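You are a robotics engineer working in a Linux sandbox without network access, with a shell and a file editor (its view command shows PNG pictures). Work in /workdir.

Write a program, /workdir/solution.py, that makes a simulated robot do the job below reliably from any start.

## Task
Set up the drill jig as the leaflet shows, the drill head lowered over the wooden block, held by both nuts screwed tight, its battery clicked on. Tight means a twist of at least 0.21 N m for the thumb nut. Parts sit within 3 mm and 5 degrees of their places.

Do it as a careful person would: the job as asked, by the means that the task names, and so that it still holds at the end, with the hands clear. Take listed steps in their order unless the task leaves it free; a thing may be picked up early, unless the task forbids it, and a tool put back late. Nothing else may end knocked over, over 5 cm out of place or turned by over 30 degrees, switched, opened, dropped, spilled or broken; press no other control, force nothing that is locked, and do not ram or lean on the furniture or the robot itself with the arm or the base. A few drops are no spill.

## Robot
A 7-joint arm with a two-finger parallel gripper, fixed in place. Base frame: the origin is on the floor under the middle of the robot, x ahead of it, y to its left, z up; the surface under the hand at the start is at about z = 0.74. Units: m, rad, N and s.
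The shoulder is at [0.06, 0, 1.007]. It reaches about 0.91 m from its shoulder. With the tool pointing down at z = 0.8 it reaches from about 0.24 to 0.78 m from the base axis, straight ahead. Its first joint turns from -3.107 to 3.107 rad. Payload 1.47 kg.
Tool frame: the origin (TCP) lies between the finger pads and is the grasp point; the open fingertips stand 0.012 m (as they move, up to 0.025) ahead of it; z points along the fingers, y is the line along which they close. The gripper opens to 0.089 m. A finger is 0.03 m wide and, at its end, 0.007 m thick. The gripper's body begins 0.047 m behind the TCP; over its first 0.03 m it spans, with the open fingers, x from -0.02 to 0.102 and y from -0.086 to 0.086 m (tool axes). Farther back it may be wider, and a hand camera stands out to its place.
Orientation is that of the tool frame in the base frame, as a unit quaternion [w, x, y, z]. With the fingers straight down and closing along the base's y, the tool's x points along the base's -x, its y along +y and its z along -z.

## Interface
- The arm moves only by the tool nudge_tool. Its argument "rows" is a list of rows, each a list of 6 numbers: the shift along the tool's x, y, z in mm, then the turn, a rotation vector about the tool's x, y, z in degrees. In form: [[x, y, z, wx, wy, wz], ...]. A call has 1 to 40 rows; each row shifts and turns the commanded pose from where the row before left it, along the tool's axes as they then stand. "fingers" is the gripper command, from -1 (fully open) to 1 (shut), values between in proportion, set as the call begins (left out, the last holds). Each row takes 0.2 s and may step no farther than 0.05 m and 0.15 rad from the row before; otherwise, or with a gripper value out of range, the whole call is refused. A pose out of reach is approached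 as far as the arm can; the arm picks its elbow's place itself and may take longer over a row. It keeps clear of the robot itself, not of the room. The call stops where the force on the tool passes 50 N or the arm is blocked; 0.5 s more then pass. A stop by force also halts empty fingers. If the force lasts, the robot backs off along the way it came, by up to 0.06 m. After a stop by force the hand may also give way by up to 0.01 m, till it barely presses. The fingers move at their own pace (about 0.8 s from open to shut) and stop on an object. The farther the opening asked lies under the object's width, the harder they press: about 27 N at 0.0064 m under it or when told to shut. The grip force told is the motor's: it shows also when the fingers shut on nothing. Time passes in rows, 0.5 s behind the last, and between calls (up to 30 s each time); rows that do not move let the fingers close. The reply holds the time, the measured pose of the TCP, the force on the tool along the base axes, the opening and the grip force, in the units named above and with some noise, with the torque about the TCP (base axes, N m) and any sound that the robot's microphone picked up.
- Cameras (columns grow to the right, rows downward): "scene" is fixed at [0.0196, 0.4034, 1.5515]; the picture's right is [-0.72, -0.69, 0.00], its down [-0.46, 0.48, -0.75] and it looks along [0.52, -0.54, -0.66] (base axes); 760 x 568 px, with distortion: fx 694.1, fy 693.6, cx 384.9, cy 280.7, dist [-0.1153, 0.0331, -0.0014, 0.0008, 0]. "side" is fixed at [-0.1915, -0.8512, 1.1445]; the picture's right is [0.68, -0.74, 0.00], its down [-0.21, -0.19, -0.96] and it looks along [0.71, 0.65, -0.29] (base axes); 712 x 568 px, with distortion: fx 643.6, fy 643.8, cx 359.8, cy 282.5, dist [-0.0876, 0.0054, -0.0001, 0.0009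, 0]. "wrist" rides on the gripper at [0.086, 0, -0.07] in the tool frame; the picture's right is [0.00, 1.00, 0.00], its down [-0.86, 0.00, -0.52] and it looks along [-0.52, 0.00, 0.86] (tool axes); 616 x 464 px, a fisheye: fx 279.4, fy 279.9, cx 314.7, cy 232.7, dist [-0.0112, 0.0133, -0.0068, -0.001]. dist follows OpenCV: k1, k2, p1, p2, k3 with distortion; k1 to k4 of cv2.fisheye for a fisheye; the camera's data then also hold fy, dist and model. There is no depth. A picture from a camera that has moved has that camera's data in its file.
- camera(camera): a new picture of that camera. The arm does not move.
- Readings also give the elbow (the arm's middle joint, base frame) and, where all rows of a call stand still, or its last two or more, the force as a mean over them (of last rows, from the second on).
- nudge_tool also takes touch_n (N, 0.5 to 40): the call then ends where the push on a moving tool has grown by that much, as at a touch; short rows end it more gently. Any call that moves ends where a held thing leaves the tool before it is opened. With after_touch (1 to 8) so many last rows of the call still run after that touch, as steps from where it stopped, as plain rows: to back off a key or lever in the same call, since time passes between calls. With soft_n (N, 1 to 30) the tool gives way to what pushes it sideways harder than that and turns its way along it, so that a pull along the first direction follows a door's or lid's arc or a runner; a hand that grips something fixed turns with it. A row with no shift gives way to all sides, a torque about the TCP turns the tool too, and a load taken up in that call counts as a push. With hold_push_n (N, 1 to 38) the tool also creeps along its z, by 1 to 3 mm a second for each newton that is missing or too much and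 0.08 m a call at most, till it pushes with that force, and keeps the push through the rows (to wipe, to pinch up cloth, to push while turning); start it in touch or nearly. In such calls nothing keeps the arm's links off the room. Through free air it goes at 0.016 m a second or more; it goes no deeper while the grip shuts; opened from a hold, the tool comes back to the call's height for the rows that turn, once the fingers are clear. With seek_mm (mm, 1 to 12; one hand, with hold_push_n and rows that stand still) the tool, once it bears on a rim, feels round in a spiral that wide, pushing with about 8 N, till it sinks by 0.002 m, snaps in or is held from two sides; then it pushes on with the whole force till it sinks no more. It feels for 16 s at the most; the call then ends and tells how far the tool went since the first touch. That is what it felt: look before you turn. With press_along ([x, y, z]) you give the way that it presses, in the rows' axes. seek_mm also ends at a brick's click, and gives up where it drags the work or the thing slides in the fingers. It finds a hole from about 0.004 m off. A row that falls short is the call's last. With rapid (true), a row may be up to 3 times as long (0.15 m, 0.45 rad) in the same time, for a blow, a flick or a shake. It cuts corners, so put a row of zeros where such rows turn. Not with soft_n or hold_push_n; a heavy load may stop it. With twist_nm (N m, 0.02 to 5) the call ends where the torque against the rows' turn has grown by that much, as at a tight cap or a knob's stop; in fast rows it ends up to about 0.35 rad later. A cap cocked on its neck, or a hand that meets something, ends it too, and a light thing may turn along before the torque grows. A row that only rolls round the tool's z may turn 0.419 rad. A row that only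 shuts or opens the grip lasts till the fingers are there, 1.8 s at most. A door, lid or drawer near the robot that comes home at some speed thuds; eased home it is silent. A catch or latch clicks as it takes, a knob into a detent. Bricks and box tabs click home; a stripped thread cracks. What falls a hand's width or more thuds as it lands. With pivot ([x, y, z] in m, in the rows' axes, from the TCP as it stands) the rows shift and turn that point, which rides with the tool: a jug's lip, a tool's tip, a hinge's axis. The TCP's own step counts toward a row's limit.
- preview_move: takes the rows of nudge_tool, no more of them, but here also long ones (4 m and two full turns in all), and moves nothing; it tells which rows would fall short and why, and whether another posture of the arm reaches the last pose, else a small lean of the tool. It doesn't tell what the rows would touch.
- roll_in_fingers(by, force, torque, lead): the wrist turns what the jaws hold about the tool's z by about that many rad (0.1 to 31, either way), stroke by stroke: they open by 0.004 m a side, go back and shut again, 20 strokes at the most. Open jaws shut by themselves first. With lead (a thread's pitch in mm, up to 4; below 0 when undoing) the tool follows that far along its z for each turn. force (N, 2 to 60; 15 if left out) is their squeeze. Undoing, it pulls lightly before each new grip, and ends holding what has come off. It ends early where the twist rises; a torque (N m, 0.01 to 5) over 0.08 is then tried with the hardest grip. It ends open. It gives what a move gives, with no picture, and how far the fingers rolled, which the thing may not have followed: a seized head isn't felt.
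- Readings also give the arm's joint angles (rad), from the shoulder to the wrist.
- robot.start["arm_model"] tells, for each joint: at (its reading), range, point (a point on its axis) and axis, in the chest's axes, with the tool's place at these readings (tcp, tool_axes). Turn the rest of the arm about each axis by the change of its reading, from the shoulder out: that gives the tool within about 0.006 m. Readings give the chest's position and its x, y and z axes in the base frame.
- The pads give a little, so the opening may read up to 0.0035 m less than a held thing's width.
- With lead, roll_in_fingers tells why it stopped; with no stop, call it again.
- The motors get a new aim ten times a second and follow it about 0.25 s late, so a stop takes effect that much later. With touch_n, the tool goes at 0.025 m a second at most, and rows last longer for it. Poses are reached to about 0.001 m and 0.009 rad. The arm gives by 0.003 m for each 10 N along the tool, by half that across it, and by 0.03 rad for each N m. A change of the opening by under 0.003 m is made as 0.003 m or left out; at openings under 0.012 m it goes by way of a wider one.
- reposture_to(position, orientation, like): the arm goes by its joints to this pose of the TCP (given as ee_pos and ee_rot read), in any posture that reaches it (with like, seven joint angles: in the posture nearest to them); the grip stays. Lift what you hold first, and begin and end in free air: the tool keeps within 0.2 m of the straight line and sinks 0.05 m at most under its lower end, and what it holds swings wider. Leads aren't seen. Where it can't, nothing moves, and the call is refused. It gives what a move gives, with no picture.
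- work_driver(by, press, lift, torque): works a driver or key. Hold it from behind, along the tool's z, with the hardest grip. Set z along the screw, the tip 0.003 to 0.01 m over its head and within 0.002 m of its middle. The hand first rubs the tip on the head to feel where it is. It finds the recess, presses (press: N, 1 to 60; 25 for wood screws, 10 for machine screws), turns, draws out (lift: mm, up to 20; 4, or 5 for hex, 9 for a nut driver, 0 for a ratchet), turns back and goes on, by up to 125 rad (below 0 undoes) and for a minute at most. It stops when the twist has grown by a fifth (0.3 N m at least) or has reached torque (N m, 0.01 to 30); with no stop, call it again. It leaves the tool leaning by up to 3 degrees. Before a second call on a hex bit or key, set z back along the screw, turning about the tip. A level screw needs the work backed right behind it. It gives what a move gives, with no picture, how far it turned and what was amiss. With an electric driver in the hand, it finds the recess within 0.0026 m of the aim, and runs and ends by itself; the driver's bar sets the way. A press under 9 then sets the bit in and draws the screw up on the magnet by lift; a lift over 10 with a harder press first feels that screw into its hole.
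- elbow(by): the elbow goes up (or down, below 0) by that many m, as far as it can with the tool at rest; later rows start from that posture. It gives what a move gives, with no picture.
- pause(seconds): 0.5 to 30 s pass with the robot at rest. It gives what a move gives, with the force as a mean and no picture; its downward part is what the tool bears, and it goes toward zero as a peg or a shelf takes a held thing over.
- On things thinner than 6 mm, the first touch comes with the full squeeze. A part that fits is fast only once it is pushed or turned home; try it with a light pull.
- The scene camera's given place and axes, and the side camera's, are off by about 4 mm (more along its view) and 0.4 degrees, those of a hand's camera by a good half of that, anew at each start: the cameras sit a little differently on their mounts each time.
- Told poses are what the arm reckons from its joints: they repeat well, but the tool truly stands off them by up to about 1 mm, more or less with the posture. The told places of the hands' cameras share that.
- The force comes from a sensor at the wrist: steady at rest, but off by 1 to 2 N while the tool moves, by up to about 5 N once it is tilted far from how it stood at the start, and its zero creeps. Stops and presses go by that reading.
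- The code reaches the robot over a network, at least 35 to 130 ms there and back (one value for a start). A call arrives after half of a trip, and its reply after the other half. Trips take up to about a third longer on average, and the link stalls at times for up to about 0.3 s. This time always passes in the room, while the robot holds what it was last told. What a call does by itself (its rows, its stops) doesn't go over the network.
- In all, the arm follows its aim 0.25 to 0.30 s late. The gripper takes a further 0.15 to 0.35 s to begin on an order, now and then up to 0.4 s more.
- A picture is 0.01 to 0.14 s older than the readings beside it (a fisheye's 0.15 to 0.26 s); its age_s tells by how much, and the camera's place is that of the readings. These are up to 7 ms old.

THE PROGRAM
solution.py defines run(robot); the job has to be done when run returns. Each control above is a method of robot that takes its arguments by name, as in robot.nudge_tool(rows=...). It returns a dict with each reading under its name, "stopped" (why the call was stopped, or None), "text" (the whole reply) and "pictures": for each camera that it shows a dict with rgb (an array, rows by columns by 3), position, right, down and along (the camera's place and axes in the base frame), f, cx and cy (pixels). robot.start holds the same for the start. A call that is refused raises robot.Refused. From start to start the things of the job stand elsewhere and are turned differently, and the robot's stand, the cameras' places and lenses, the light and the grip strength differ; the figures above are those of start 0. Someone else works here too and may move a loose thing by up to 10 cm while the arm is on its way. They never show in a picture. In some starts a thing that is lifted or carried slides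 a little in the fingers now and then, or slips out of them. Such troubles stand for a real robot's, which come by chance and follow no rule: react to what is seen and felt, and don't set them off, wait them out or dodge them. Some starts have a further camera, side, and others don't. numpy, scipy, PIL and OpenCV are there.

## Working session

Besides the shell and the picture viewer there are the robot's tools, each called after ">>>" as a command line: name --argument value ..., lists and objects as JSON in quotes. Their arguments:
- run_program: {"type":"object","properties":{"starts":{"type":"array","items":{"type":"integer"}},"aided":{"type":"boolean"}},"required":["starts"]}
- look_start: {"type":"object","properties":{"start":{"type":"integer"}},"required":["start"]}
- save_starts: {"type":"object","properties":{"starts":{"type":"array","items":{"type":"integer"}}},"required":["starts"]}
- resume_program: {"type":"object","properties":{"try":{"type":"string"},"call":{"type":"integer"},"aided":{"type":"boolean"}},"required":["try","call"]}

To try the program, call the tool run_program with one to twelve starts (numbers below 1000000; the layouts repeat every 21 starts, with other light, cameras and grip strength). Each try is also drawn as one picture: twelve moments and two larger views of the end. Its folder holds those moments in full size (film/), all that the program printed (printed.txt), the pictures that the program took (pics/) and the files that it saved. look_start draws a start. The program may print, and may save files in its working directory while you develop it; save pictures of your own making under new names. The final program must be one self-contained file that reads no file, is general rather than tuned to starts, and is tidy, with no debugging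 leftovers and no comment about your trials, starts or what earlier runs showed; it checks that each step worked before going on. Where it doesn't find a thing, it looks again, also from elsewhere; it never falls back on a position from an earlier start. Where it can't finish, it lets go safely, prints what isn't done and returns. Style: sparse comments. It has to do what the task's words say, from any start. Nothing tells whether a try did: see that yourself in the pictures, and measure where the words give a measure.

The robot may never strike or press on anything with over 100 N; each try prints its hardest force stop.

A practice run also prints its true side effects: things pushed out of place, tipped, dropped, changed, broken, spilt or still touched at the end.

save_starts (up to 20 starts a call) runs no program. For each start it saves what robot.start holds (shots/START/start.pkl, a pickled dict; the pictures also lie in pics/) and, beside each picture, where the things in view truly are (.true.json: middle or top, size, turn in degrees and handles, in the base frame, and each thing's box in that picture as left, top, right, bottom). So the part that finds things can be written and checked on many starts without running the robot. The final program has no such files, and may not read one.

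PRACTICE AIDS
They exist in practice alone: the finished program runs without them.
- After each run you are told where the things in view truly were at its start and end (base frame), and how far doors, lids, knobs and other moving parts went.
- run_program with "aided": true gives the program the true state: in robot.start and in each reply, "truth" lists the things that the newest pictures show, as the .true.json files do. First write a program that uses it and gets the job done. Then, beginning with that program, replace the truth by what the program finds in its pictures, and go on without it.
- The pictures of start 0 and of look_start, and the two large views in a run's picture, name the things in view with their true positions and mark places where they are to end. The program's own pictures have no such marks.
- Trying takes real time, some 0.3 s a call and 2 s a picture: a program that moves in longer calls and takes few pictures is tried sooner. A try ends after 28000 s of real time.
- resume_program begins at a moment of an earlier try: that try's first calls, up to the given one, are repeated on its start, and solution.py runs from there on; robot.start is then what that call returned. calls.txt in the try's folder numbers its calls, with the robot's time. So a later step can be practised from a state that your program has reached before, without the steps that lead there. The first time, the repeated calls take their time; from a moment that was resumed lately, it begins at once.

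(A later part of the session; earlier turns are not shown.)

```bash
cd /workdir && ls -la . src tmp runs | head -120 && wc -l src/*.py && cat src/a_base.py src/b_shapes.py
```

```text
.:
total 40
drwxr-xr-x  8 agent agent 4096 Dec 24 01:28 .
drwxr-xr-x 22 root  root  4096 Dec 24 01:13 ..
drwxr-xr-x  2 agent agent 4096 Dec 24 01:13 pics
drwxr-xr-x 19 agent agent 4096 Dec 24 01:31 runs
drwxr-xr-x 42 agent agent 4096 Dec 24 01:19 shots
-rw-r--r--  1 agent agent 5723 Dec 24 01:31 solution.py
drwxr-xr-x  2 agent agent 4096 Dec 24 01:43 src
drwxr-xr-x  3 agent agent 4096 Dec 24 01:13 start0
drwxr-xr-x  2 agent agent 4096 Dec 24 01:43 tmp

runs:
total 76
drwxr-xr-x 19 agent agent 4096 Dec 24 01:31 .
drwxr-xr-x  8 agent agent 4096 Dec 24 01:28 ..
drwxr-xr-x  4 agent agent 4096 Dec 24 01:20 003_start18
drwxr-xr-x  4 agent agent 4096 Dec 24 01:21 004_start18
drwxr-xr-x  4 agent agent 4096 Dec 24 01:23 005_start18
drwxr-xr-x  4 agent agent 4096 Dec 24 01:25 006_start6
drwxr-xr-x  4 agent agent 4096 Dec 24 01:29 007_start0
drwxr-xr-x  4 agent agent 4096 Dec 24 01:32 008_start0
drwxr-xr-x  4 agent agent 4096 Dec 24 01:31 008_start1
drwxr-xr-x  4 agent agent 4096 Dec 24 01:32 008_start10
drwxr-xr-x  4 agent agent 4096 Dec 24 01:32 008_start12
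drwxr-xr-x  4 agent agent 4096 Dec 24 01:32 008_start15
drwxr-xr-x  4 agent agent 4096 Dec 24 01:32 008_start17
drwxr-xr-x  4 agent agent 4096 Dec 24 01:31 008_start20
drwxr-xr-x  4 agent agent 4096 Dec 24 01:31 008_start3
drwxr-xr-x  4 agent agent 4096 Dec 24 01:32 008_start4
drwxr-xr-x  4 agent agent 4096 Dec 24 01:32 008_start5
drwxr-xr-x  4 agent agent 4096 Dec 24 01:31 008_start7
drwxr-xr-x  4 agent agent 4096 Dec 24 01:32 008_start9

src:
total 68
drwxr-xr-x 2 agent agent  4096 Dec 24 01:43 .
drwxr-xr-x 8 agent agent  4096 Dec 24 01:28 ..
-rw-r--r-- 1 agent agent  5329 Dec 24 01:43 a_base.py
-rw-r--r-- 1 agent agent  9645 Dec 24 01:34 b_shapes.py
-rw-r--r-- 1 agent agent  9101 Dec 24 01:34 c_view.py
-rw-r--r-- 1 agent agent 11106 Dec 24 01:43 d_find.py
-rw-r--r-- 1 agent agent 11750 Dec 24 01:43 e_arm.py
-rw-r--r-- 1 agent agent  1691 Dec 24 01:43 f_seats.py

tmp:
total 6828
drwxr-xr-x 2 agent agent    4096 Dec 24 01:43 .
drwxr-xr-x 8 agent agent    4096 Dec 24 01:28 ..
-rw-r--r-- 1 agent agent   43668 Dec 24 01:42 a.png
-rw-r--r-- 1 agent agent  850537 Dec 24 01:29 b.png
-rw-r--r-- 1 agent agent  391072 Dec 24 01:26 c.png
-rw-r--r-- 1 agent agent    2595 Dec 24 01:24 cam.py
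-rw-r--r-- 1 agent agent    2023 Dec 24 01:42 dev.py
-rw-r--r-- 1 agent agent    4409 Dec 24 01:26 dims.py
-rw-r--r-- 1 agent agent    1646 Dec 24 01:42 findall.py
-rw-r--r-- 1 agent agent     693 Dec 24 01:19 lst.py
-rw-r--r-- 1 agent agent     690 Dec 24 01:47 o1
-rw-r--r-- 1 agent agent     784 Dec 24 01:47 o2
-rw-r--r-- 1 agent agent    1241 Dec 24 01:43 plantest.py
-rw-r--r-- 1 agent agent    1068 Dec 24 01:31 survey.py
-rw-r--r-- 1 agent agent     581 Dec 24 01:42 t.py
-rw-r--r-- 1 agent agent 5596840 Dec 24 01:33 tones.pkl
-rw-r--r-- 1 agent agent    3165 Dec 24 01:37 world0.pkl
-rw-r--r-- 1 agent agent    3165 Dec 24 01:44 world1.pkl
-rw-r--r-- 1 agent agent    2989 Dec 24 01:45 world10.pkl
-rw-r--r-- 1 agent agent    3165 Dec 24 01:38 world12.pkl
-rw-r--r-- 1 agent agent    2989 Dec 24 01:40 world15.pkl
-rw-r--r-- 1 agent agent    3165 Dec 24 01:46 world17.pkl
-rw-r--r-- 1 agent agent    3165 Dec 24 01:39 world20.pkl
-rw-r--r-- 1 agent agent    3165 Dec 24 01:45 world3.pkl
-rw-r--r-- 1 agent agent    3165 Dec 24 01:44 world4.pkl
-rw-r--r-- 1 agent agent    3165 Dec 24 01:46 world5.pkl
-rw-r--r-- 1 agent agent    3165 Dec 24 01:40 world7.pkl
-rw-r--r-- 1 agent agent    2989 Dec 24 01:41 world9.pkl
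  155 src/a_base.py
  203 src/b_shapes.py
  187 src/c_view.py
  202 src/d_find.py
  245 src/e_arm.py
   38 src/f_seats.py
 1030 total
"""Sets up the spot drill jig: pins, waste board, block, sleeves, drill head, washers, nuts, battery."""
import functools
import itertools
import re

import cv2
import numpy as np
from scipy import ndimage
from scipy.spatial.transform import Rotation

MM = 1e-3
X, Y, Z = np.eye(3)


class Trouble(Exception):
    """A step did not work."""


# ---------------------------------------------------------------- geometry

def unit(v):
    v = np.asarray(v, float)
    return v / (np.linalg.norm(v, axis=-1, keepdims=True) + 1e-12)


def norm(v):
    return np.linalg.norm(v, axis=-1)


def turn(axis, degrees):
    return Rotation.from_rotvec(unit(axis) * np.radians(degrees)).as_matrix()


def rotvec(R):
    return Rotation.from_matrix(R).as_rotvec()


def spin(w):
    return Rotation.from_rotvec(w).as_matrix()


def angle(a, b):
    return np.degrees(np.arccos(np.clip(np.sum(unit(a) * unit(b), -1), -1, 1)))


def swing(a, b):
    """The shortest turn that takes direction a to b."""
    axis = np.cross(a, b)
    if norm(axis) < 1e-9:
        axis = np.cross(a, X if abs(a[0]) < 0.9 else Y)
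    return turn(axis, angle(a, b))


def pose(p=(0, 0, 0), R=None):
    T = np.eye(4)
    T[:3, 3] = p
    if R is not None:
        T[:3, :3] = R
    return T


def inv(T):
    return np.linalg.inv(T)


def apply(T, points):
    return np.asarray(points, float) @ T[:3, :3].T + T[:3, 3]


def shifted(T, by):
    T = T.copy()
    T[..., :3, 3] += by
    return T


def heading(v):
    return np.degrees(np.arctan2(v[..., 1], v[..., 0]))


def blend(A, B, s):
    w = rotvec(B[:3, :3] @ A[:3, :3].T)
    return pose(A[:3, 3] + s * (B[:3, 3] - A[:3, 3]), spin(w * s) @ A[:3, :3])


def gap(A, B):
    """Distance (m) and turn (degrees) between two poses."""
    return norm(A[:3, 3] - B[:3, 3]), np.degrees(norm(rotvec(A[:3, :3].T @ B[:3, :3])))


# ---------------------------------------------------------------- kinematics

class Chain:
    def __init__(self, start):
        m = start["arm_model"]
        chest = pose(start["chest position"], np.array(start["chest axes"]).T)
        self.at = np.array(m["at"])
        self.low, self.high = np.array(m["range"]).T
        self.points = apply(chest, m["point"])
        self.axes = unit(np.array(m["axis"]) @ chest[:3, :3].T)
        self.tool = chest @ pose(m["tcp"], Rotation.from_matrix(np.array(m["tool_axes"]).T).as_matrix())
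        self.shoulder = self.points[0]

    def forward(self, q):
        """Tool poses, joint points and joint axes for rows of joint angles."""
        n = len(q)
        R, t = np.tile(np.eye(3), (n, 1, 1)), np.zeros((n, 3))
        points, axes = [], []
        for p, a, by in zip(self.points, self.axes, (q - self.at).T):
            points.append(R @ p + t)
            axes.append(R @ a)
            K = np.cross(np.eye(3), a)
            R = R @ (np.eye(3) + np.sin(by)[:, None, None] * K + (1 - np.cos(by))[:, None, None] * (K @ K))
            t = points[-1] - R @ p
        T = np.tile(np.eye(4), (n, 1, 1))
        T[:, :3, :3], T[:, :3, 3] = R, t
        return T @ self.tool, np.stack(points, 1), np.stack(axes, 1)

    def upright_seed(self, T):
        """An elbow-up posture that faces each pose."""
        bearing = np.radians(heading(T[:, :3, 3] - 0.25 * T[:, :3, 2] - self.shoulder))
        q = np.tile([0.0, 0.3, 0.0, 1.5, 0.0, 1.5, 0.0], (len(T), 1))
        q[:, 0] = bearing
        R = self.forward(q)[0][:, :3, :3]
        half = unit(R[:, :, 2] + T[:, :3, 2])
        x = T[:, :3, 0] - 2 * half * np.sum(half * T[:, :3, 0], 1, keepdims=True)
        q[:, 6] = np.arctan2(np.sum(x * R[:, :, 1], 1), np.sum(x * R[:, :, 0], 1))
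        return q

    def spare_reach(self, T):
        """Roughly how much farther out each pose could lie."""
        wrist = apply(inv(self.tool), self.points[5])
        to = (self.shoulder - T[:, :3, 3])[:, None] @ T[:, :3, :3]
        arm = norm(self.points[3] - self.shoulder) + norm(self.points[5] - self.points[3])
        return arm - np.hypot(norm(to[:, 0, :2]) - norm(wrist[:2]), to[:, 0, 2] - wrist[2])

    def solve(self, T, seed=None):
        """Joint angles for rows of tool poses, and which of them are reached."""
        low, high = self.low + 0.1, self.high - 0.1
        q = np.clip(self.upright_seed(T) if seed is None else np.broadcast_to(seed, (len(T), 7)), low, high)
        for _ in range(45):
            F, points, axes = self.forward(q)
            miss = np.hstack([T[:, :3, 3] - F[:, :3, 3],
                              0.2 * rotvec(T[:, :3, :3] @ F[:, :3, :3].transpose(0, 2, 1))])
            if norm(miss).max() < 1e-4:
                break
            full = np.concatenate([np.cross(axes, F[:, None, :3, 3] - points), 0.2 * axes], 2)
            damping = (1e-5 + 0.02 * norm(miss))[:, None, None] * np.eye(6)
            free = np.tile([1, 1, 0.2, 1, 1, 1, 1], (len(q), 1))
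            for _ in range(2):
                J = full * free[..., None]
                step = (J @ np.linalg.solve(J.transpose(0, 2, 1) @ J + damping, miss[..., None]))[..., 0] * free
                stuck = (q <= low) & (step < 0) | (q >= high) & (step > 0)
                free = np.where(stuck.any(1, keepdims=True), ~stuck, free)
            q = np.clip(q + step / np.maximum(1, np.abs(step).max(1, keepdims=True) / 0.4), low, high)
        return q, norm(miss) < 5e-4


# ---------------------------------------------------------------- shapes (sizes given in mm)

def spread(length, pitch):
    n = int(length / pitch + 1.37)
    return (np.arange(n) + 0.5) / n


def circle(centre, radius, pitch):
    a = 2 * np.pi * spread(max(2 * np.pi * radius, 10 * pitch), pitch)
    out = np.stack([np.cos(a), np.sin(a), 0 * a], 1)
    return centre + radius * out, np.cross(Z, out)


def lattice(low, high, pitch):
    ticks = [np.linspace(a, b, int(np.ceil((b - a) / pitch)) + 1) for a, b in zip(low, high)]
    return np.stack(np.meshgrid(*ticks, indexing="ij"), -1)


class Box:
    def __init__(self, x, y, z, colour=None):
        spans = np.array([(-s / 2, s / 2) if np.isscalar(s) else sorted(s) for s in (x, y, z)]) * MM
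        self.centre, self.half, self.colour = spans.mean(1), np.ptp(spans, axis=1) / 2, colour

    def distance(self, p):
        d = np.abs(p - self.centre) - self.half
        return norm(np.maximum(d, 0)) + np.minimum(d.max(-1), 0)

    def hit(self, eye, rays, shrink=0.0):
        """Where along each ray it is entered; inf for a miss."""
        rays = np.where(np.abs(rays) < 1e-9, 1e-9, rays)
        mid, reach = (self.centre - eye) / rays, np.maximum(self.half - shrink, 0) / np.abs(rays)
        near, far = (mid - reach).max(-1), (mid + reach).min(-1)
        return np.where((near < far) & (far > 0), near, np.inf)

    def edges(self, eye, pitch):
        for k, a, b in itertools.product(range(3), (-1, 1), (-1, 1)):
            s = spread(2 * self.half[k], pitch)
            corner = np.roll(np.stack([2 * s - 1, a + 0 * s, b + 0 * s], 1), k, 1)
            yield self.centre + corner * self.half, np.tile(np.eye(3)[k], (len(s), 1))

    def skin(self, pitch):
        p = lattice(-self.half, self.half, pitch).reshape(-1, 3)
        return p[(np.abs(p) > self.half - 1e-6).any(1)] + self.centre


class Rod:
    """A round piece along z; a pair of diameters makes it a cone."""

    def __init__(self, diameter, z, colour=None, x=0, y=0):
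        self.ends = np.broadcast_to(diameter, 2) * MM / 2
        self.centre, self.colour = np.array([x, y, np.mean(z)]) * MM, colour
        self.half = np.array([self.ends.mean(), self.ends.mean(), (z[1] - z[0]) * MM / 2])

    def distance(self, p):
        p = p - self.centre
        d = np.stack([norm(p[..., :2]) - self.half[0], np.abs(p[..., 2]) - self.half[2]], -1)
        return norm(np.maximum(d, 0)) + np.minimum(d.max(-1), 0)

    def hit(self, eye, rays, shrink=0.0):
        rays = np.where(np.abs(rays) < 1e-9, 1e-9, rays)
        to = self.centre - eye
        flat = np.sum(rays[..., :2] ** 2, -1)
        mid = rays[..., :2] @ to[:2] / flat
        chord = np.sqrt(np.maximum(mid ** 2 - (to[:2] @ to[:2] - (self.ends.min() - shrink) ** 2) / flat, 0))
        level, reach = to[2] / rays[..., 2], (self.half[2] - shrink) / np.abs(rays[..., 2])
        near, far = np.maximum(mid - chord, level - reach), np.minimum(mid + chord, level + reach)
        return np.where((near < far) & (far > 0), near, np.inf)

    def edges(self, eye, pitch):
        for radius, sign in zip(self.ends, (-1, 1)):
            yield circle(self.centre + sign * self.half[2] * Z, radius, pitch)
        to = eye - self.centre
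        s = spread(2 * self.half[2], pitch)[:, None]
        if norm(to[:2]) > 1.2 * self.half[0]:
            for sign in (-1, 1):
                a = np.arctan2(to[1], to[0]) + sign * np.arccos(self.half[0] / norm(to[:2]))
                out = np.array([np.cos(a), np.sin(a), 0])
                foot, top = self.ends[0] * out - self.half[2] * Z, self.ends[1] * out + self.half[2] * Z
                yield self.centre + foot + s * (top - foot), np.tile(unit(top - foot), (len(s), 1))

    def skin(self, pitch):
        levels = np.linspace(0, 1, int(np.ceil(2 * self.half[2] / pitch)) + 1)
        rings = [(s, np.interp(s, (0, 1), self.ends)) for s in levels]
        rings += [(s, r) for s in (0, 1) for r in np.arange(self.ends[s] - pitch, 0, -pitch)]
        return np.vstack([circle(self.centre + (2 * s - 1) * self.half[2] * Z, r, pitch)[0] for s, r in rings])


class Shape:
    """Solid pieces, and the mouths of holes as (x, y, z, diameter)."""

    def __init__(self, pieces, mouths=()):
        self.pieces, self.mouths = pieces, np.array(mouths) * MM
        self.low = np.min([p.centre - p.half for p in pieces], 0)
        self.high = np.max([p.centre + p.half for p in pieces], 0)
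        self.radius = norm(np.maximum(-self.low, self.high))
        self.colours = sorted({p.colour for p in pieces if p.colour})
        self.skin = np.vstack([p.skin(np.clip(self.radius / 10, 3 * MM, 8 * MM)) for p in pieces])

    def distance(self, p):
        return np.min([piece.distance(p) for piece in self.pieces], 0)

    def hit(self, eye, rays, shrink=0.0):
        return np.min([piece.hit(eye, rays, shrink) for piece in self.pieces], 0)

    def edges(self, eye, pitch):
        lines = [e for piece in self.pieces for e in piece.edges(eye, pitch)]
        lines += [circle(m[:3], m[3] / 2, pitch) for m in self.mouths]
        return np.vstack([p for p, _ in lines]), np.vstack([t for _, t in lines])


BOTH = (-1, 1)
POST, POST_TOP, PLATE = 78, 139.5, 16
PIN_HOLES = [(s * 35, -33) for s in BOTH]
LEAN = pose([0, -0.0965, 0], turn(X, 60.7))

SHAPES = {
    "jig": Shape(
        [Box(229.8, 129.8, (-PLATE, 0), "grey")]
        + [piece for s in BOTH for piece in (
            Rod(11.8, (0, 114), "grey", s * POST), Rod(7.6, (114, POST_TOP), "grey", s * POST),
            Box((s * 26.1, s * 63.9), (26.1, 37.9), (0, 25.8), "grey"),
            Box((s * 56.1, s * 63.9), (-11.9, 26.1), (0, 25.8), "grey"))],
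        [(x, y, 0, 8) for x, y in PIN_HOLES]),
    "stand": Shape([Box(200, 50, (0, 8), "blue")] + [Rod(22, (8, 80), "blue", s * POST) for s in BOTH]
                   + [Rod(8, (80, 91), "grey", s * POST) for s in BOTH]),
    "tray": Shape([Box(200, 44, (0, 8), "blue")] + [Box((x - 6, x + 6), 16, (8, 16), "blue") for x in (-75, -25)]),
    "sleeve rack": Shape([Box(110, 46, (0, 8), "blue")]),
    "pin rack": Shape([Box(90, 40, (0, 18), "blue")]),
    "leaflet": Shape([Box(420, (0, 303), (-2, 0), "grey")]),
    "pin": Shape([Rod(7, (-24, -12), "brass"), Rod(13.8, (-12, 20), "brass"), Rod((13.8, 9), (20, 24), "brass")]),
    "board": Shape([Box(110, 50, 12, "brown")]),
    "block": Shape([Box(110, 50, 18, "wood")]),
    "sleeve": Shape([Rod(21.6, (-49.5, 49.5), "red")], [(0, 0, s * 49.5, 13.4) for s in BOTH]),
    "head": Shape(
        [Box(188, 30, (-7, 11), "grey"), Box(48.7, 46, (11, 66.6), "grey"), Rod(27.7, (-20, -7), "grey"),
         Rod(17.2, (-36.5, -20), "grey"), Rod(5, (-72, -36.5), "grey")]
        + [Box((s * 21.2, s * 24.4), 36, (66.6, 72), "grey") for s in BOTH],
        [(s * POST, 0, z, 13) for s in BOTH for z in (-7, 11)]),
    "washer": Shape([Rod(23, (-2.5, 2.5), "grey")], [(0, 0, s * 2.5, 9) for s in BOTH]),
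    "nut": Shape([Rod(29.6, (-8, 8), "brass")], [(0, 0, s * 8, 8.4) for s in BOTH]),
    "battery": Shape([Box(38, 41, (-17, 5.8), "orange"), Box(38.3, 41.7, (5.8, 17), "grey")]),
}
RACKS = ("stand", "tray", "sleeve rack", "pin rack")
PARTS = {"sleeve": 2, "block": 1, "board": 1, "battery": 1, "head": 1, "nut": 2, "pin": 2, "washer": 2}
ROUND = ("pin", "sleeve", "washer", "nut")


class Thing:
    def __init__(self, kind, T):
        self.kind, self.shape, self.T = kind, SHAPES[kind], T
        self.fitted = False

    @property
    def p(self):
        return self.T[:3, 3]

    def local(self, points):
        return (points - self.p) @ self.T[:3, :3]

    def distance(self, points, far=0.03):
        """Signed distance of the points, capped at far."""
        p = self.local(points)
        near = ((p > self.shape.low - far) & (p < self.shape.high + far)).all(-1)
        out = np.full(p.shape[:-1], far)
        if near.any():
            out[near] = np.minimum(self.shape.distance(p[near]), far)
        return out

    def hides(self, eye, points, shrink=0.0):
        eye, rays = self.local(eye), (points - eye) @ self.T[:3, :3]
        near = norm(np.cross(unit(rays), eye)) < self.shape.radius + 0.005
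        out = np.zeros(near.shape, bool)
        if near.any():
            out[near] = self.shape.hit(eye, rays[near], shrink) < 1
        return out


def fingertip(width):
    """How far the fingertips stand ahead of the TCP at this opening."""
    return np.sqrt(0.055 ** 2 - (width / 2 - 0.009) ** 2) - 0.030


def hand_pieces(width):
    """The hand as (piece, pose in the tool frame, spacing of test points, room it needs)."""
    half, tip = width / 2 / MM, fingertip(width) / MM
    knee, knee_z = np.interp(half, (0, 22, 44.5), (54, 72, 87)), np.interp(half, (0, 22, 44.5), (-44, -50, -68))
    here, pieces = pose(), []
    for s in BOTH:
        pieces += [
            (Box(31, (s * half, s * (half + 7)), (tip - 42, tip)), here, 3.5, 0.5),
            (Box(20, (s * (half + 7), s * (half + 13.5)), (tip - 45, tip - 10)), here, 5, 1.5),
            (Box(29, (s * (half + 3), s * (half + 20)), (tip - 62, tip - 41)), here, 7, 3),
            (Box(22, (s * (half + 20), s * (half + 36)), (tip - 72, tip - 52)), here, 7, 3),
            (Box(14, (s * 45, s * knee), (knee_z - 16, knee_z + 12)), here, 8, 3)]
    return pieces + [
        (Box((-23, 33), 104, (-90, -46)), here, 9, 5),
        (Box((-37, 38), 104, (-150, -90)), here, 12, 6),
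        (Box((-57, -32), 34, (-118, -81)), here, 6, 4),
        (Box(27, 25, 25), pose([0.092, 0, -0.0823], turn(Y, -31.2)), 4.5, 3),
        (Box(58, 10, 10), pose([0.060, 0, -0.1075], turn(Y, -31.2)), 4, 3),
        (Rod(86, (-295, -150)), here, 18, 10)]
```

```bash
cd /workdir && cat src/c_view.py src/d_find.py
```

```text
# ---------------------------------------------------------------- pictures

# Each colour as middles and spreads of the three tones (see View.tones), counted from the bench's.
COLOURS = {
    "bench": [(0, 0, 0, 0.03, 0.03, 0.35), (0, 0, -0.7, 0.04, 0.04, 0.4)],
    "blue": [(-0.06, 0.35, -0.5, 0.06, 0.05, 0.5)],
    "brass": [(0.33, -0.62, -0.2, 0.07, 0.15, 0.55), (0.27, -0.3, 0.65, 0.05, 0.12, 0.15)],
    "brown": [(0.42, -0.09, -0.45, 0.04, 0.04, 0.35)],
    "grey": [(0.17, 0.14, -0.4, 0.04, 0.04, 0.9)],
    "orange": [(0.76, -0.62, -0.8, 0.1, 0.16, 0.45)],
    "red": [(1.2, -0.02, -1.4, 0.25, 0.12, 0.45)],
    "wood": [(0.28, -0.06, 0.3, 0.035, 0.04, 0.35)],
}


class Lens:
    """The hand camera: its rays, its place on the tool, and the bench colour that other colours are told from."""

    def __init__(self, picture, tool):
        self.focal, self.middle = np.array([picture["f"], picture["fy"]]), np.array([picture["cx"], picture["cy"]])
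        self.bend = np.append(np.array(picture["dist"])[::-1], 1)
        self.size = picture["rgb"].shape[:2]
        flat = (np.indices(self.size)[::-1].transpose(1, 2, 0) - self.middle) / self.focal
        angles = np.linspace(0, 1.5, 500)
        off = np.interp(norm(flat), angles * np.polyval(self.bend, angles ** 2), angles)
        self.rays = np.dstack([unit(flat) * np.sin(off)[..., None], np.cos(off)])
        self.circle = norm(flat * self.focal) < 0.485 * self.size[1]
        self.told = inv(tool) @ self.frame(picture)
        self.mount = self.told.copy()
        self.bench = None

    @staticmethod
    def frame(picture):
        axes = np.stack([picture["right"], picture["down"], picture["along"]], 1)
        return pose(picture["position"], Rotation.from_matrix(axes).as_matrix())

    def pixels(self, p):
        r = norm(p[..., :2]) + 1e-12
        off = np.minimum(np.arctan2(r, p[..., 2]), 1.5)
        return p[..., :2] * (off * np.polyval(self.bend, off ** 2) / r)[..., None] * self.focal + self.middle

    def clear_of_hand(self, width):
        mask = np.zeros(self.size, np.uint8)
        for piece, T, _, _ in hand_pieces(width)[:-4]:
            uv = self.pixels(apply(inv(self.mount) @ T, piece.skin(0.01)))
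            cv2.fillConvexPoly(mask, cv2.convexHull(np.rint(uv).astype(np.int32)), 1)
        return self.circle & (cv2.dilate(mask, np.ones((5, 5))) == 0)

    def learn_bench(self, views):
        tones = np.vstack([v.tones()[v.clear][::20] for v in views])
        for _ in range(4):
            self.bench = np.median(tones, 0)
            off = norm(tones[:, :2] - self.bench[:2])
            tones = tones[off < np.percentile(off, 80)]


class View:
    def __init__(self, lens, picture, tcp, width):
        self.lens = lens
        self.tool = pose(tcp, lens.frame(picture)[:3, :3] @ lens.told[:3, :3].T)
        self.image = cv2.GaussianBlur(picture["rgb"].astype(np.float32), (0, 0), 0.7)
        self.clear = lens.clear_of_hand(width)
        self.shares = None

    @property
    def T(self):
        return self.tool @ self.lens.mount

    @property
    def eye(self):
        return self.T[:3, 3]

    def pixels(self, points):
        return self.lens.pixels(apply(inv(self.T), points))

    def pixel_size(self, point):
        return norm(point - self.eye) / self.lens.focal[0]

    def at(self, layer, uv):
        rows, columns = self.lens.size
        u, v = np.rint(uv[..., 0]).astype(int), np.rint(uv[..., 1]).astype(int)
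        return layer[v.clip(0, rows - 1), u.clip(0, columns - 1)] * ((v > 1) & (v < rows - 2))

    def tones(self):
        """Per pixel: red and blue against green, and brightness, all as logarithms."""
        r, g, b = np.log(self.image + 5).transpose(2, 0, 1)
        return np.dstack([r - g, b - g, g])

    def share(self, colours, window=np.s_[:]):
        """Per pixel, how likely it has one of these colours."""
        if self.shares is None:
            tones = self.tones() - self.lens.bench.astype(np.float32)
            bench = self.clear & (norm(tones[..., :2]) < 0.06)
            if bench.sum() > 3000:
                tones[..., 2] -= np.median(tones[bench, 2])
            odds = {}
            for name, blobs in COLOURS.items():
                odds[name] = sum((1 + np.sum(((tones - b[:3]) / b[3:]) ** 2, -1) / 8) ** -6 / b[3:].prod()
                                 for b in np.float32(blobs))
            total = sum(odds.values())
            self.shares = {name: (o / total).astype(np.float16) for name, o in odds.items()}
        return sum(self.shares[c][window].astype(np.float32) for c in colours)

    def outline(self, thing, others, pitch=2.5):
        """The thing's visible edges: points, their pixels and the pixel direction across them."""
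        eye = self.eye
        pitch = max(pitch * self.pixel_size(thing.p), thing.shape.radius / 45)
        points, along = thing.shape.edges(thing.local(eye), pitch)
        points, along = apply(thing.T, points), along @ thing.T[:3, :3].T
        seen = self.at(self.clear, self.pixels(points)) & ~thing.hides(eye, points, 0.1 * MM)
        for other in others:
            seen[seen] = ~other.hides(eye, points[seen] + 2 * MM * unit(eye - points[seen]))
        points, along = points[seen], along[seen]
        uv = self.pixels(points)
        return points, uv, unit(self.pixels(points + 1e-4 * along) - uv)[:, ::-1] * [1, -1]

    def nearest_edges(self, uv, across, reach):
        """How many pixels off the picture's edge lies from each point, and how clear that edge is."""
        half = int(2 * (2.5 * reach + 1.5))
        steps = np.arange(-half, half + 1) / 2
        profile = 0
        for side in (-1, 0, 1):
            p = np.float32((uv + side * across[:, ::-1] * [1, -1])[:, None] + steps[:, None] * across[:, None])
            profile = profile + cv2.remap(self.image, p[..., 0], p[..., 1], cv2.INTER_CUBIC) / 3
        slope = norm(profile[:, 2:] - profile[:, :-2]) / np.sqrt(profile[:, 1:-1].mean((1, 2)) + 20)[:, None]
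        a, b, c = slope[:, :-2], slope[:, 1:-1], slope[:, 2:]
        offset = steps[2:-2] + np.clip(0.25 * (a - c) / np.minimum(a - 2 * b + c, -1e-6), -0.3, 0.3)
        clarity = np.clip((b - 0.25) / 1.0, 0, 1) * ((b >= a) & (b > c) & self.at(self.clear, p[:, 2:-2]))
        best = np.arange(len(uv)), np.argmax(clarity * np.exp(-(offset / reach) ** 2 / 4), 1)
        return offset[best], clarity[best]

    def edge_terms(self, thing, others, reach):
        """Edge points, pixels that each moves per metre, the pixels it is off, and its weight."""
        points, uv, across = self.outline(thing, others)
        if not len(points):
            return points, points, np.zeros(0), np.zeros(0)
        offset, clarity = self.nearest_edges(uv, across, reach)
        moved = self.pixels(points[:, None] + 1e-5 * np.eye(3)) - uv[:, None]
        slope = np.sum(moved * across[:, None], -1) / 1e-5
        return points, slope, offset, clarity / (1 + (offset / reach) ** 2) ** 2


def stiffness(shift_mm, turn_degrees, axes=np.eye(3)):
    """How firmly a pose is believed, from its expected errors along and about the given axes."""
    errors = np.hstack([np.broadcast_to(shift_mm, 3) * MM, np.radians(np.broadcast_to(turn_degrees, 3))])
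    frame = np.kron(np.eye(2), axes)
    return frame @ np.diag(errors ** -2.0) @ frame.T


def twist(A, B):
    return np.hstack([B[:3, 3] - A[:3, 3], rotvec(B[:3, :3] @ A[:3, :3].T)])


def twisted(T, by):
    return pose(T[:3, 3] + by[:3], spin(by[3:]) @ T[:3, :3])


def align(thing, views, others, belief, reaches=(3, 2, 1.5, 1, 1, 0.7, 0.7)):
    """Moves the thing's pose onto the edges in the pictures; gives the share of its edges that were met."""
    expected, met = thing.T, 0.0
    for reach in reaches:
        points, slope, offset, weight = map(np.concatenate, zip(*(v.edge_terms(thing, others, reach) for v in views)))
        J = np.hstack([slope, np.cross(points - thing.p, slope)])
        step = np.linalg.solve(J.T @ (J * weight[:, None]) + belief,
                               J.T @ (weight * offset) + belief @ twist(thing.T, expected))
        thing.T, met = twisted(thing.T, step), weight.sum() / (len(weight) + 5)
    return met


def calibrate(lens, jig, views, others):
    """Finds the camera's place on the tool together with the jig's pose."""
    expected = jig.T
    belief = np.zeros((12, 12))
    belief[:6, :6] = stiffness((20, 20, 0.3), (0.02, 0.02, 5))
    belief[6:, 6:] = stiffness(2.5, 0.25)
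    for reach in (5, 4, 3, 3, 2, 2, 1.5, 1, 1, 0.7, 0.7, 0.5, 0.5):
        H, b = belief.copy(), belief @ np.hstack([twist(jig.T, expected), twist(lens.mount, lens.told)])
        for view in views:
            points, slope, offset, weight = view.edge_terms(jig, others, reach)
            R = view.tool[:3, :3]
            J = np.hstack([slope, np.cross(points - jig.p, slope), -slope @ R, -np.cross(points - view.eye, slope) @ R])
            H += J.T @ (J * weight[:, None])
            b += J.T @ (weight * offset)
        step = np.linalg.solve(H, b)
        jig.T, lens.mount = twisted(jig.T, step[:6]), twisted(lens.mount, step[6:])


# ---------------------------------------------------------------- finding things

UP, ON_SIDE, ON_END, OVER = np.eye(3), turn(X, 90), turn(Y, 90), turn(X, 180)
# The ways each kind can rest: its turn, and after how many degrees about the vertical its outline repeats.
RESTS = {
    "jig": [(UP, 180)], "stand": [(UP, 180)], "tray": [(UP, 180)], "sleeve rack": [(UP, 180)], "pin rack": [(UP, 180)],
    "pin": [(UP, 0), (ON_SIDE, 180)], "sleeve": [(UP, 0), (ON_SIDE, 180)],
    "board": [(UP, 180), (ON_SIDE, 180)], "block": [(UP, 180), (ON_SIDE, 180)],
    "head": [(ON_SIDE, 360), (UP, 180)], "washer": [(UP, 0)], "nut": [(UP, 0), (ON_SIDE, 180)],
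    "battery": [(UP, 90)],
}


def height_of_middle(kind, R):
    return -(SHAPES[kind].skin @ R[2]).min()


def colour_match(thing, views, others):
    """How well the pictures show the thing's colours inside its outline and none of them round it (up to 1)."""
    shape = thing.shape
    sums = {name: np.zeros(2) for name in shape.colours + ["round"]}
    for view in views:
        uv = view.pixels(apply(thing.T, shape.skin[::3]))
        stride = int(np.sqrt(np.ptp(uv, axis=0).prod()) / 40) + 1
        low, high = np.maximum(uv.min(0) - 5 * stride, 0).astype(int), np.maximum(uv.max(0) + 5 * stride, 0).astype(int)
        window = np.s_[low[1]:high[1]:stride, low[0]:high[0]:stride]
        free = view.clear[window]
        if free.sum() < 20:
            continue
        rays = view.lens.rays[window] @ view.T[:3, :3].T
        hits = np.array([piece.hit(thing.local(view.eye), rays @ thing.T[:3, :3]) for piece in shape.pieces])
        inside = np.isfinite(hits.min(0))
        away = cv2.distanceTransform(np.uint8(~inside), cv2.DIST_L2, 3)
        ring = (away > 1.2) & (away < 4)
        depth = np.where(inside, hits.min(0), norm(thing.p - view.eye)) - 4 * MM
        for other in others:
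            alike = set(other.shape.colours) & set(shape.colours)
            ends = view.eye + rays * np.where(ring & bool(alike), 2.0, depth)[..., None]
            free = free & ~other.hides(view.eye, ends, -0.5 * MM)
        piece_colour = np.array([piece.colour for piece in shape.pieces])[hits.argmin(0)]
        for name in sums:
            where = free & (ring if name == "round" else inside & (piece_colour == name))
            sums[name] += view.share(shape.colours if name == "round" else [name], window)[where].sum(), where.sum()
    shares = {name: s[0] / (s[1] + 10) for name, s in sums.items()}
    return np.mean([shares[c] for c in shape.colours if sums[c][1] > 15] or [0]) - shares["round"]


class Floor:
    """A map of the bench, on which the pictures are laid over each other at a chosen height."""

    def __init__(self, views, known, low, high, pitch):
        self.views, self.known, self.pitch = views, known, pitch
        ticks = [np.arange(a, b, pitch) for a, b in zip(low, high)]
        self.grid = np.stack(np.meshgrid(*ticks[:2], [0.0], indexing="ij"), -1)[:, :, 0]

    def filled(self, colours, z):
        total, count = 0, 0.15
        for view in self.views:
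            usable = np.uint8(view.clear)
            for thing in self.known:
                for piece in thing.shape.pieces:
                    skin = apply(thing.T, piece.skin(max(piece.half.max() / 3, 0.01)))
                    if piece.colour in colours or skin[:, 2].max() > z + 0.02:
                        cv2.fillConvexPoly(usable, cv2.convexHull(np.rint(view.pixels(skin)).astype(np.int32)), 0)
            points = self.grid + z * Z
            uv = np.float32(view.pixels(points))
            layers = cv2.remap(np.dstack([view.share(colours) * usable, usable]), uv, None, cv2.INTER_LINEAR)
            weight = np.minimum(0.4 / norm(points - view.eye), 1) ** 3
            total, count = total + weight * layers[..., 0], count + weight * layers[..., 1]
        return np.float32(total / count) ** 2

    def guesses(self, kind, R, period, support, count=3):
        """The best poses for a thing that rests in this way at this height, each with its score."""
        shape = SHAPES[kind]
        middle = support + height_of_middle(kind, R)
        largest = max(shape.pieces, key=lambda piece: piece.half[:2].prod())
        tall = np.abs(R[2]) @ largest.half
        cuts = R[2] @ largest.centre + tall * np.array([-0.85, 0.85] if tall > 15.5 * MM else [0.4])
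        maps = [self.filled(shape.colours, middle + cut) for cut in cuts]
        n = int((shape.radius + 0.01) / self.pitch)
        patch = np.dstack([*np.mgrid[-n:n + 1, -n:n + 1] * self.pitch, np.zeros((2 * n + 1,) * 2)])
        best, best_yaw = np.full(maps[0].shape, -1.0), np.zeros(maps[0].shape)
        for yaw in np.arange(0, max(period, 1), np.degrees(2.5 * self.pitch / shape.radius)):
            score = 0
            for cut, filled in zip(cuts, maps):
                inside = shape.distance((patch + cut * Z) @ turn(Z, yaw) @ R) < 0
                away = cv2.distanceTransform(np.uint8(~inside), cv2.DIST_L2, 3)
                ring = (away > 1.2) & (away < 4)
                stencil = (inside / inside.sum() - ring / ring.sum()) / len(cuts)
                score = score + cv2.filter2D(filled, -1, stencil, borderType=cv2.BORDER_REPLICATE)
            best_yaw[score > best] = yaw
            best = np.maximum(best, score)
        peaks = np.argwhere((best == ndimage.maximum_filter(best, n)) & (best > 0.15))
        return [(best[i, j], pose(self.grid[i, j] + middle * Z, turn(Z, best_yaw[i, j]) @ R))
                for i, j in sorted(peaks, key=lambda p: -best[tuple(p)])[:count]]


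def look_alikes(kind, T):
    """Poses with much the same outline, each with whether it is meant to rest level."""
    turns = {"jig": [turn(Z, 180)], "tray": [turn(Z, 180)], "pin": [OVER] * (abs(T[2, 2]) < 0.9).item(),
             "battery": [turn(Z, 90)]}.get(kind, [])
    poses = [T] + [T @ pose(R=R) for R in turns]
    if kind not in PARTS:
        return [(P, True) for P in poses]
    options = [(P, False) for P in poses] + [(level(kind, P), True) for P in poses]
    if kind in ("washer", "nut"):
        options += [(pose(T[:3, 3], turn(Z, yaw) @ turn(X, 35)), False) for yaw in range(0, 360, 60)]
    return options


def level(kind, T):
    """The nearest pose in which the thing stands or lies square."""
    R = T[:3, :3]
    axes = [R[:, 2], unit(Z - R[2, 2] * R[:, 2])] if kind in ROUND else R.T
    top = max((s * a for a in axes for s in BOTH), key=lambda a: a[2])
    return pose(T[:3, 3], swing(top, Z) @ R)


def nearest_views(views, point, count=5):
    shown = [v for v in views if v.at(v.clear, v.pixels(point + 0.01 * np.vstack([np.eye(3), -np.eye(3)]))).any()]
    return sorted(shown, key=lambda v: norm(v.eye - point))[:count]


def settle(kind, options, views, others):
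    """Fits each of the poses to the pictures; gives the best score (up to 2) and that thing."""
    results = []
    for T, square in options:
        thing = Thing(kind, T)
        near = nearest_views(views, thing.p)
        if not near:
            continue
        close = [o for o in others if o.distance(thing.p[None], 0.3)[0] < thing.shape.radius + 0.15]
        edges = align(thing, near, close, stiffness((8, 8, 4), (0.1, 0.1, 10) if square else 15))
        score = edges + colour_match(thing, near, close)
        results.append((score + 0.04 * square, score, thing))
    return max(results, key=lambda r: r[0])[1:] if results else (0.0, None)


def candidates(kind, count, floor, bench):
    """Fitted things of this kind with their scores, one for each promising spot on the floor."""
    supports = bench + np.array([0, 8, PLATE] if kind in PARTS else [0]) * MM
    guesses = [g for R, period in RESTS[kind] for z in supports for g in floor.guesses(kind, R, period, z, count + 3)]
    guesses.sort(key=lambda g: -g[0])
    results = []
    while guesses and len(results) < count + 3 and sum(r[0] > 1.25 for r in results) < count:
        top, spot = guesses[0][0], guesses[0][1][:2, 3]
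        here = [norm(T[:2, 3] - spot) < min(SHAPES[kind].radius, 0.03) for _, T in guesses]
        poses = [T for (score, T), h in zip(guesses, here) if h and score > 0.6 * top]
        guesses = [g for g, h in zip(guesses, here) if not h]
        score, thing = settle(kind, [(T, True) for T in poses], floor.views, floor.known)
        if thing:
            results.append(settle(kind, look_alikes(kind, thing.T), floor.views, floor.known))
    return [r for r in results if r[1]]


def overlap(a, b, room):
    return np.mean(b.distance(apply(a.T, a.shape.skin)) < room)


def find(wanted, floor, bench, least=0.85):
    """Things that are not known yet; wanted tells how many of each kind."""
    results = [(score, thing) for kind, count in wanted.items()
               for score, thing in candidates(kind, count + (kind in RACKS), floor, bench)
               if score > least and all(overlap(thing, o, -2 * MM) < 0.2 for o in floor.known)]
    choices = []
    for order in itertools.permutations(wanted):
        found = []
        for score, thing in sorted(results, key=lambda r: (order.index(r[1].kind), -r[0])):
            thing.score = score
            if sum(o.kind == thing.kind for o in found) < wanted[thing.kind]:
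                found += [thing] * all(max(overlap(thing, o, 2 * MM), overlap(o, thing, 2 * MM)) < 0.25 for o in found)
        choices.append(found)
    return max(choices, key=lambda found: sum(thing.score for thing in found))


def find_leaflet(views, bench, low, high):
    """The leaflet's face, from its lower corners: paper within them, bench outside."""
    within = lattice((-0.2, 0.01, 0), (0.2, 0.08, 0), 0.035).reshape(-1, 3)
    outside = np.vstack([lattice((-0.2, -0.005, 0.01), (0.2, -0.005, 0.01), 0.02).reshape(-1, 3)]
                        + [lattice((s * 0.222, 0, 0), (s * 0.222, 0.04, 0), 0.005).reshape(-1, 3) for s in BOTH])
    within = np.vstack([within, lattice((-0.2, 0.008, 0), (0.2, 0.008, 0), 0.02).reshape(-1, 3)])
    points = apply(LEAN, np.vstack([within, outside]))
    pitch, start = 0.005, np.append(low[:2] - 0.25, bench)
    grid = lattice(start, start + np.ceil(np.append(high[:2] - low[:2] + 0.5, 0.07) / pitch) * pitch - 1e-9, pitch)
    paper, count = 0, 0.3
    for view in views:
        layer = view.at(np.where(view.clear, 2 - view.share(["bench", "blue"]), 0), view.pixels(grid))
        paper, count = paper + np.maximum(layer - 1, 0), count + (layer > 0)
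    paper = (paper / count) ** 3
    places = lattice(np.append(low[:2], bench), np.append(high[:2], bench), 0.008).reshape(-1, 1, 3)
    best = (0.45, None)
    for yaw in range(-170, -8, 2):
        index = np.rint((places + points @ turn(Z, yaw).T - start) / pitch).astype(int)
        values = paper[tuple(np.clip(index, 0, np.array(paper.shape) - 1).T)].T
        score = values[:, :len(within)].mean(1) - values[:, len(within):].mean(1)
        if score.max() > best[0]:
            best = score.max(), Thing("leaflet", pose(places[score.argmax(), 0], turn(Z, yaw)) @ LEAN)
    if best[1]:
        align(best[1], views, [], stiffness((15, 15, 1), (0.1, 0.1, 4)), (6, 5, 4, 3, 2, 1.5, 1))
    return best[1]
```

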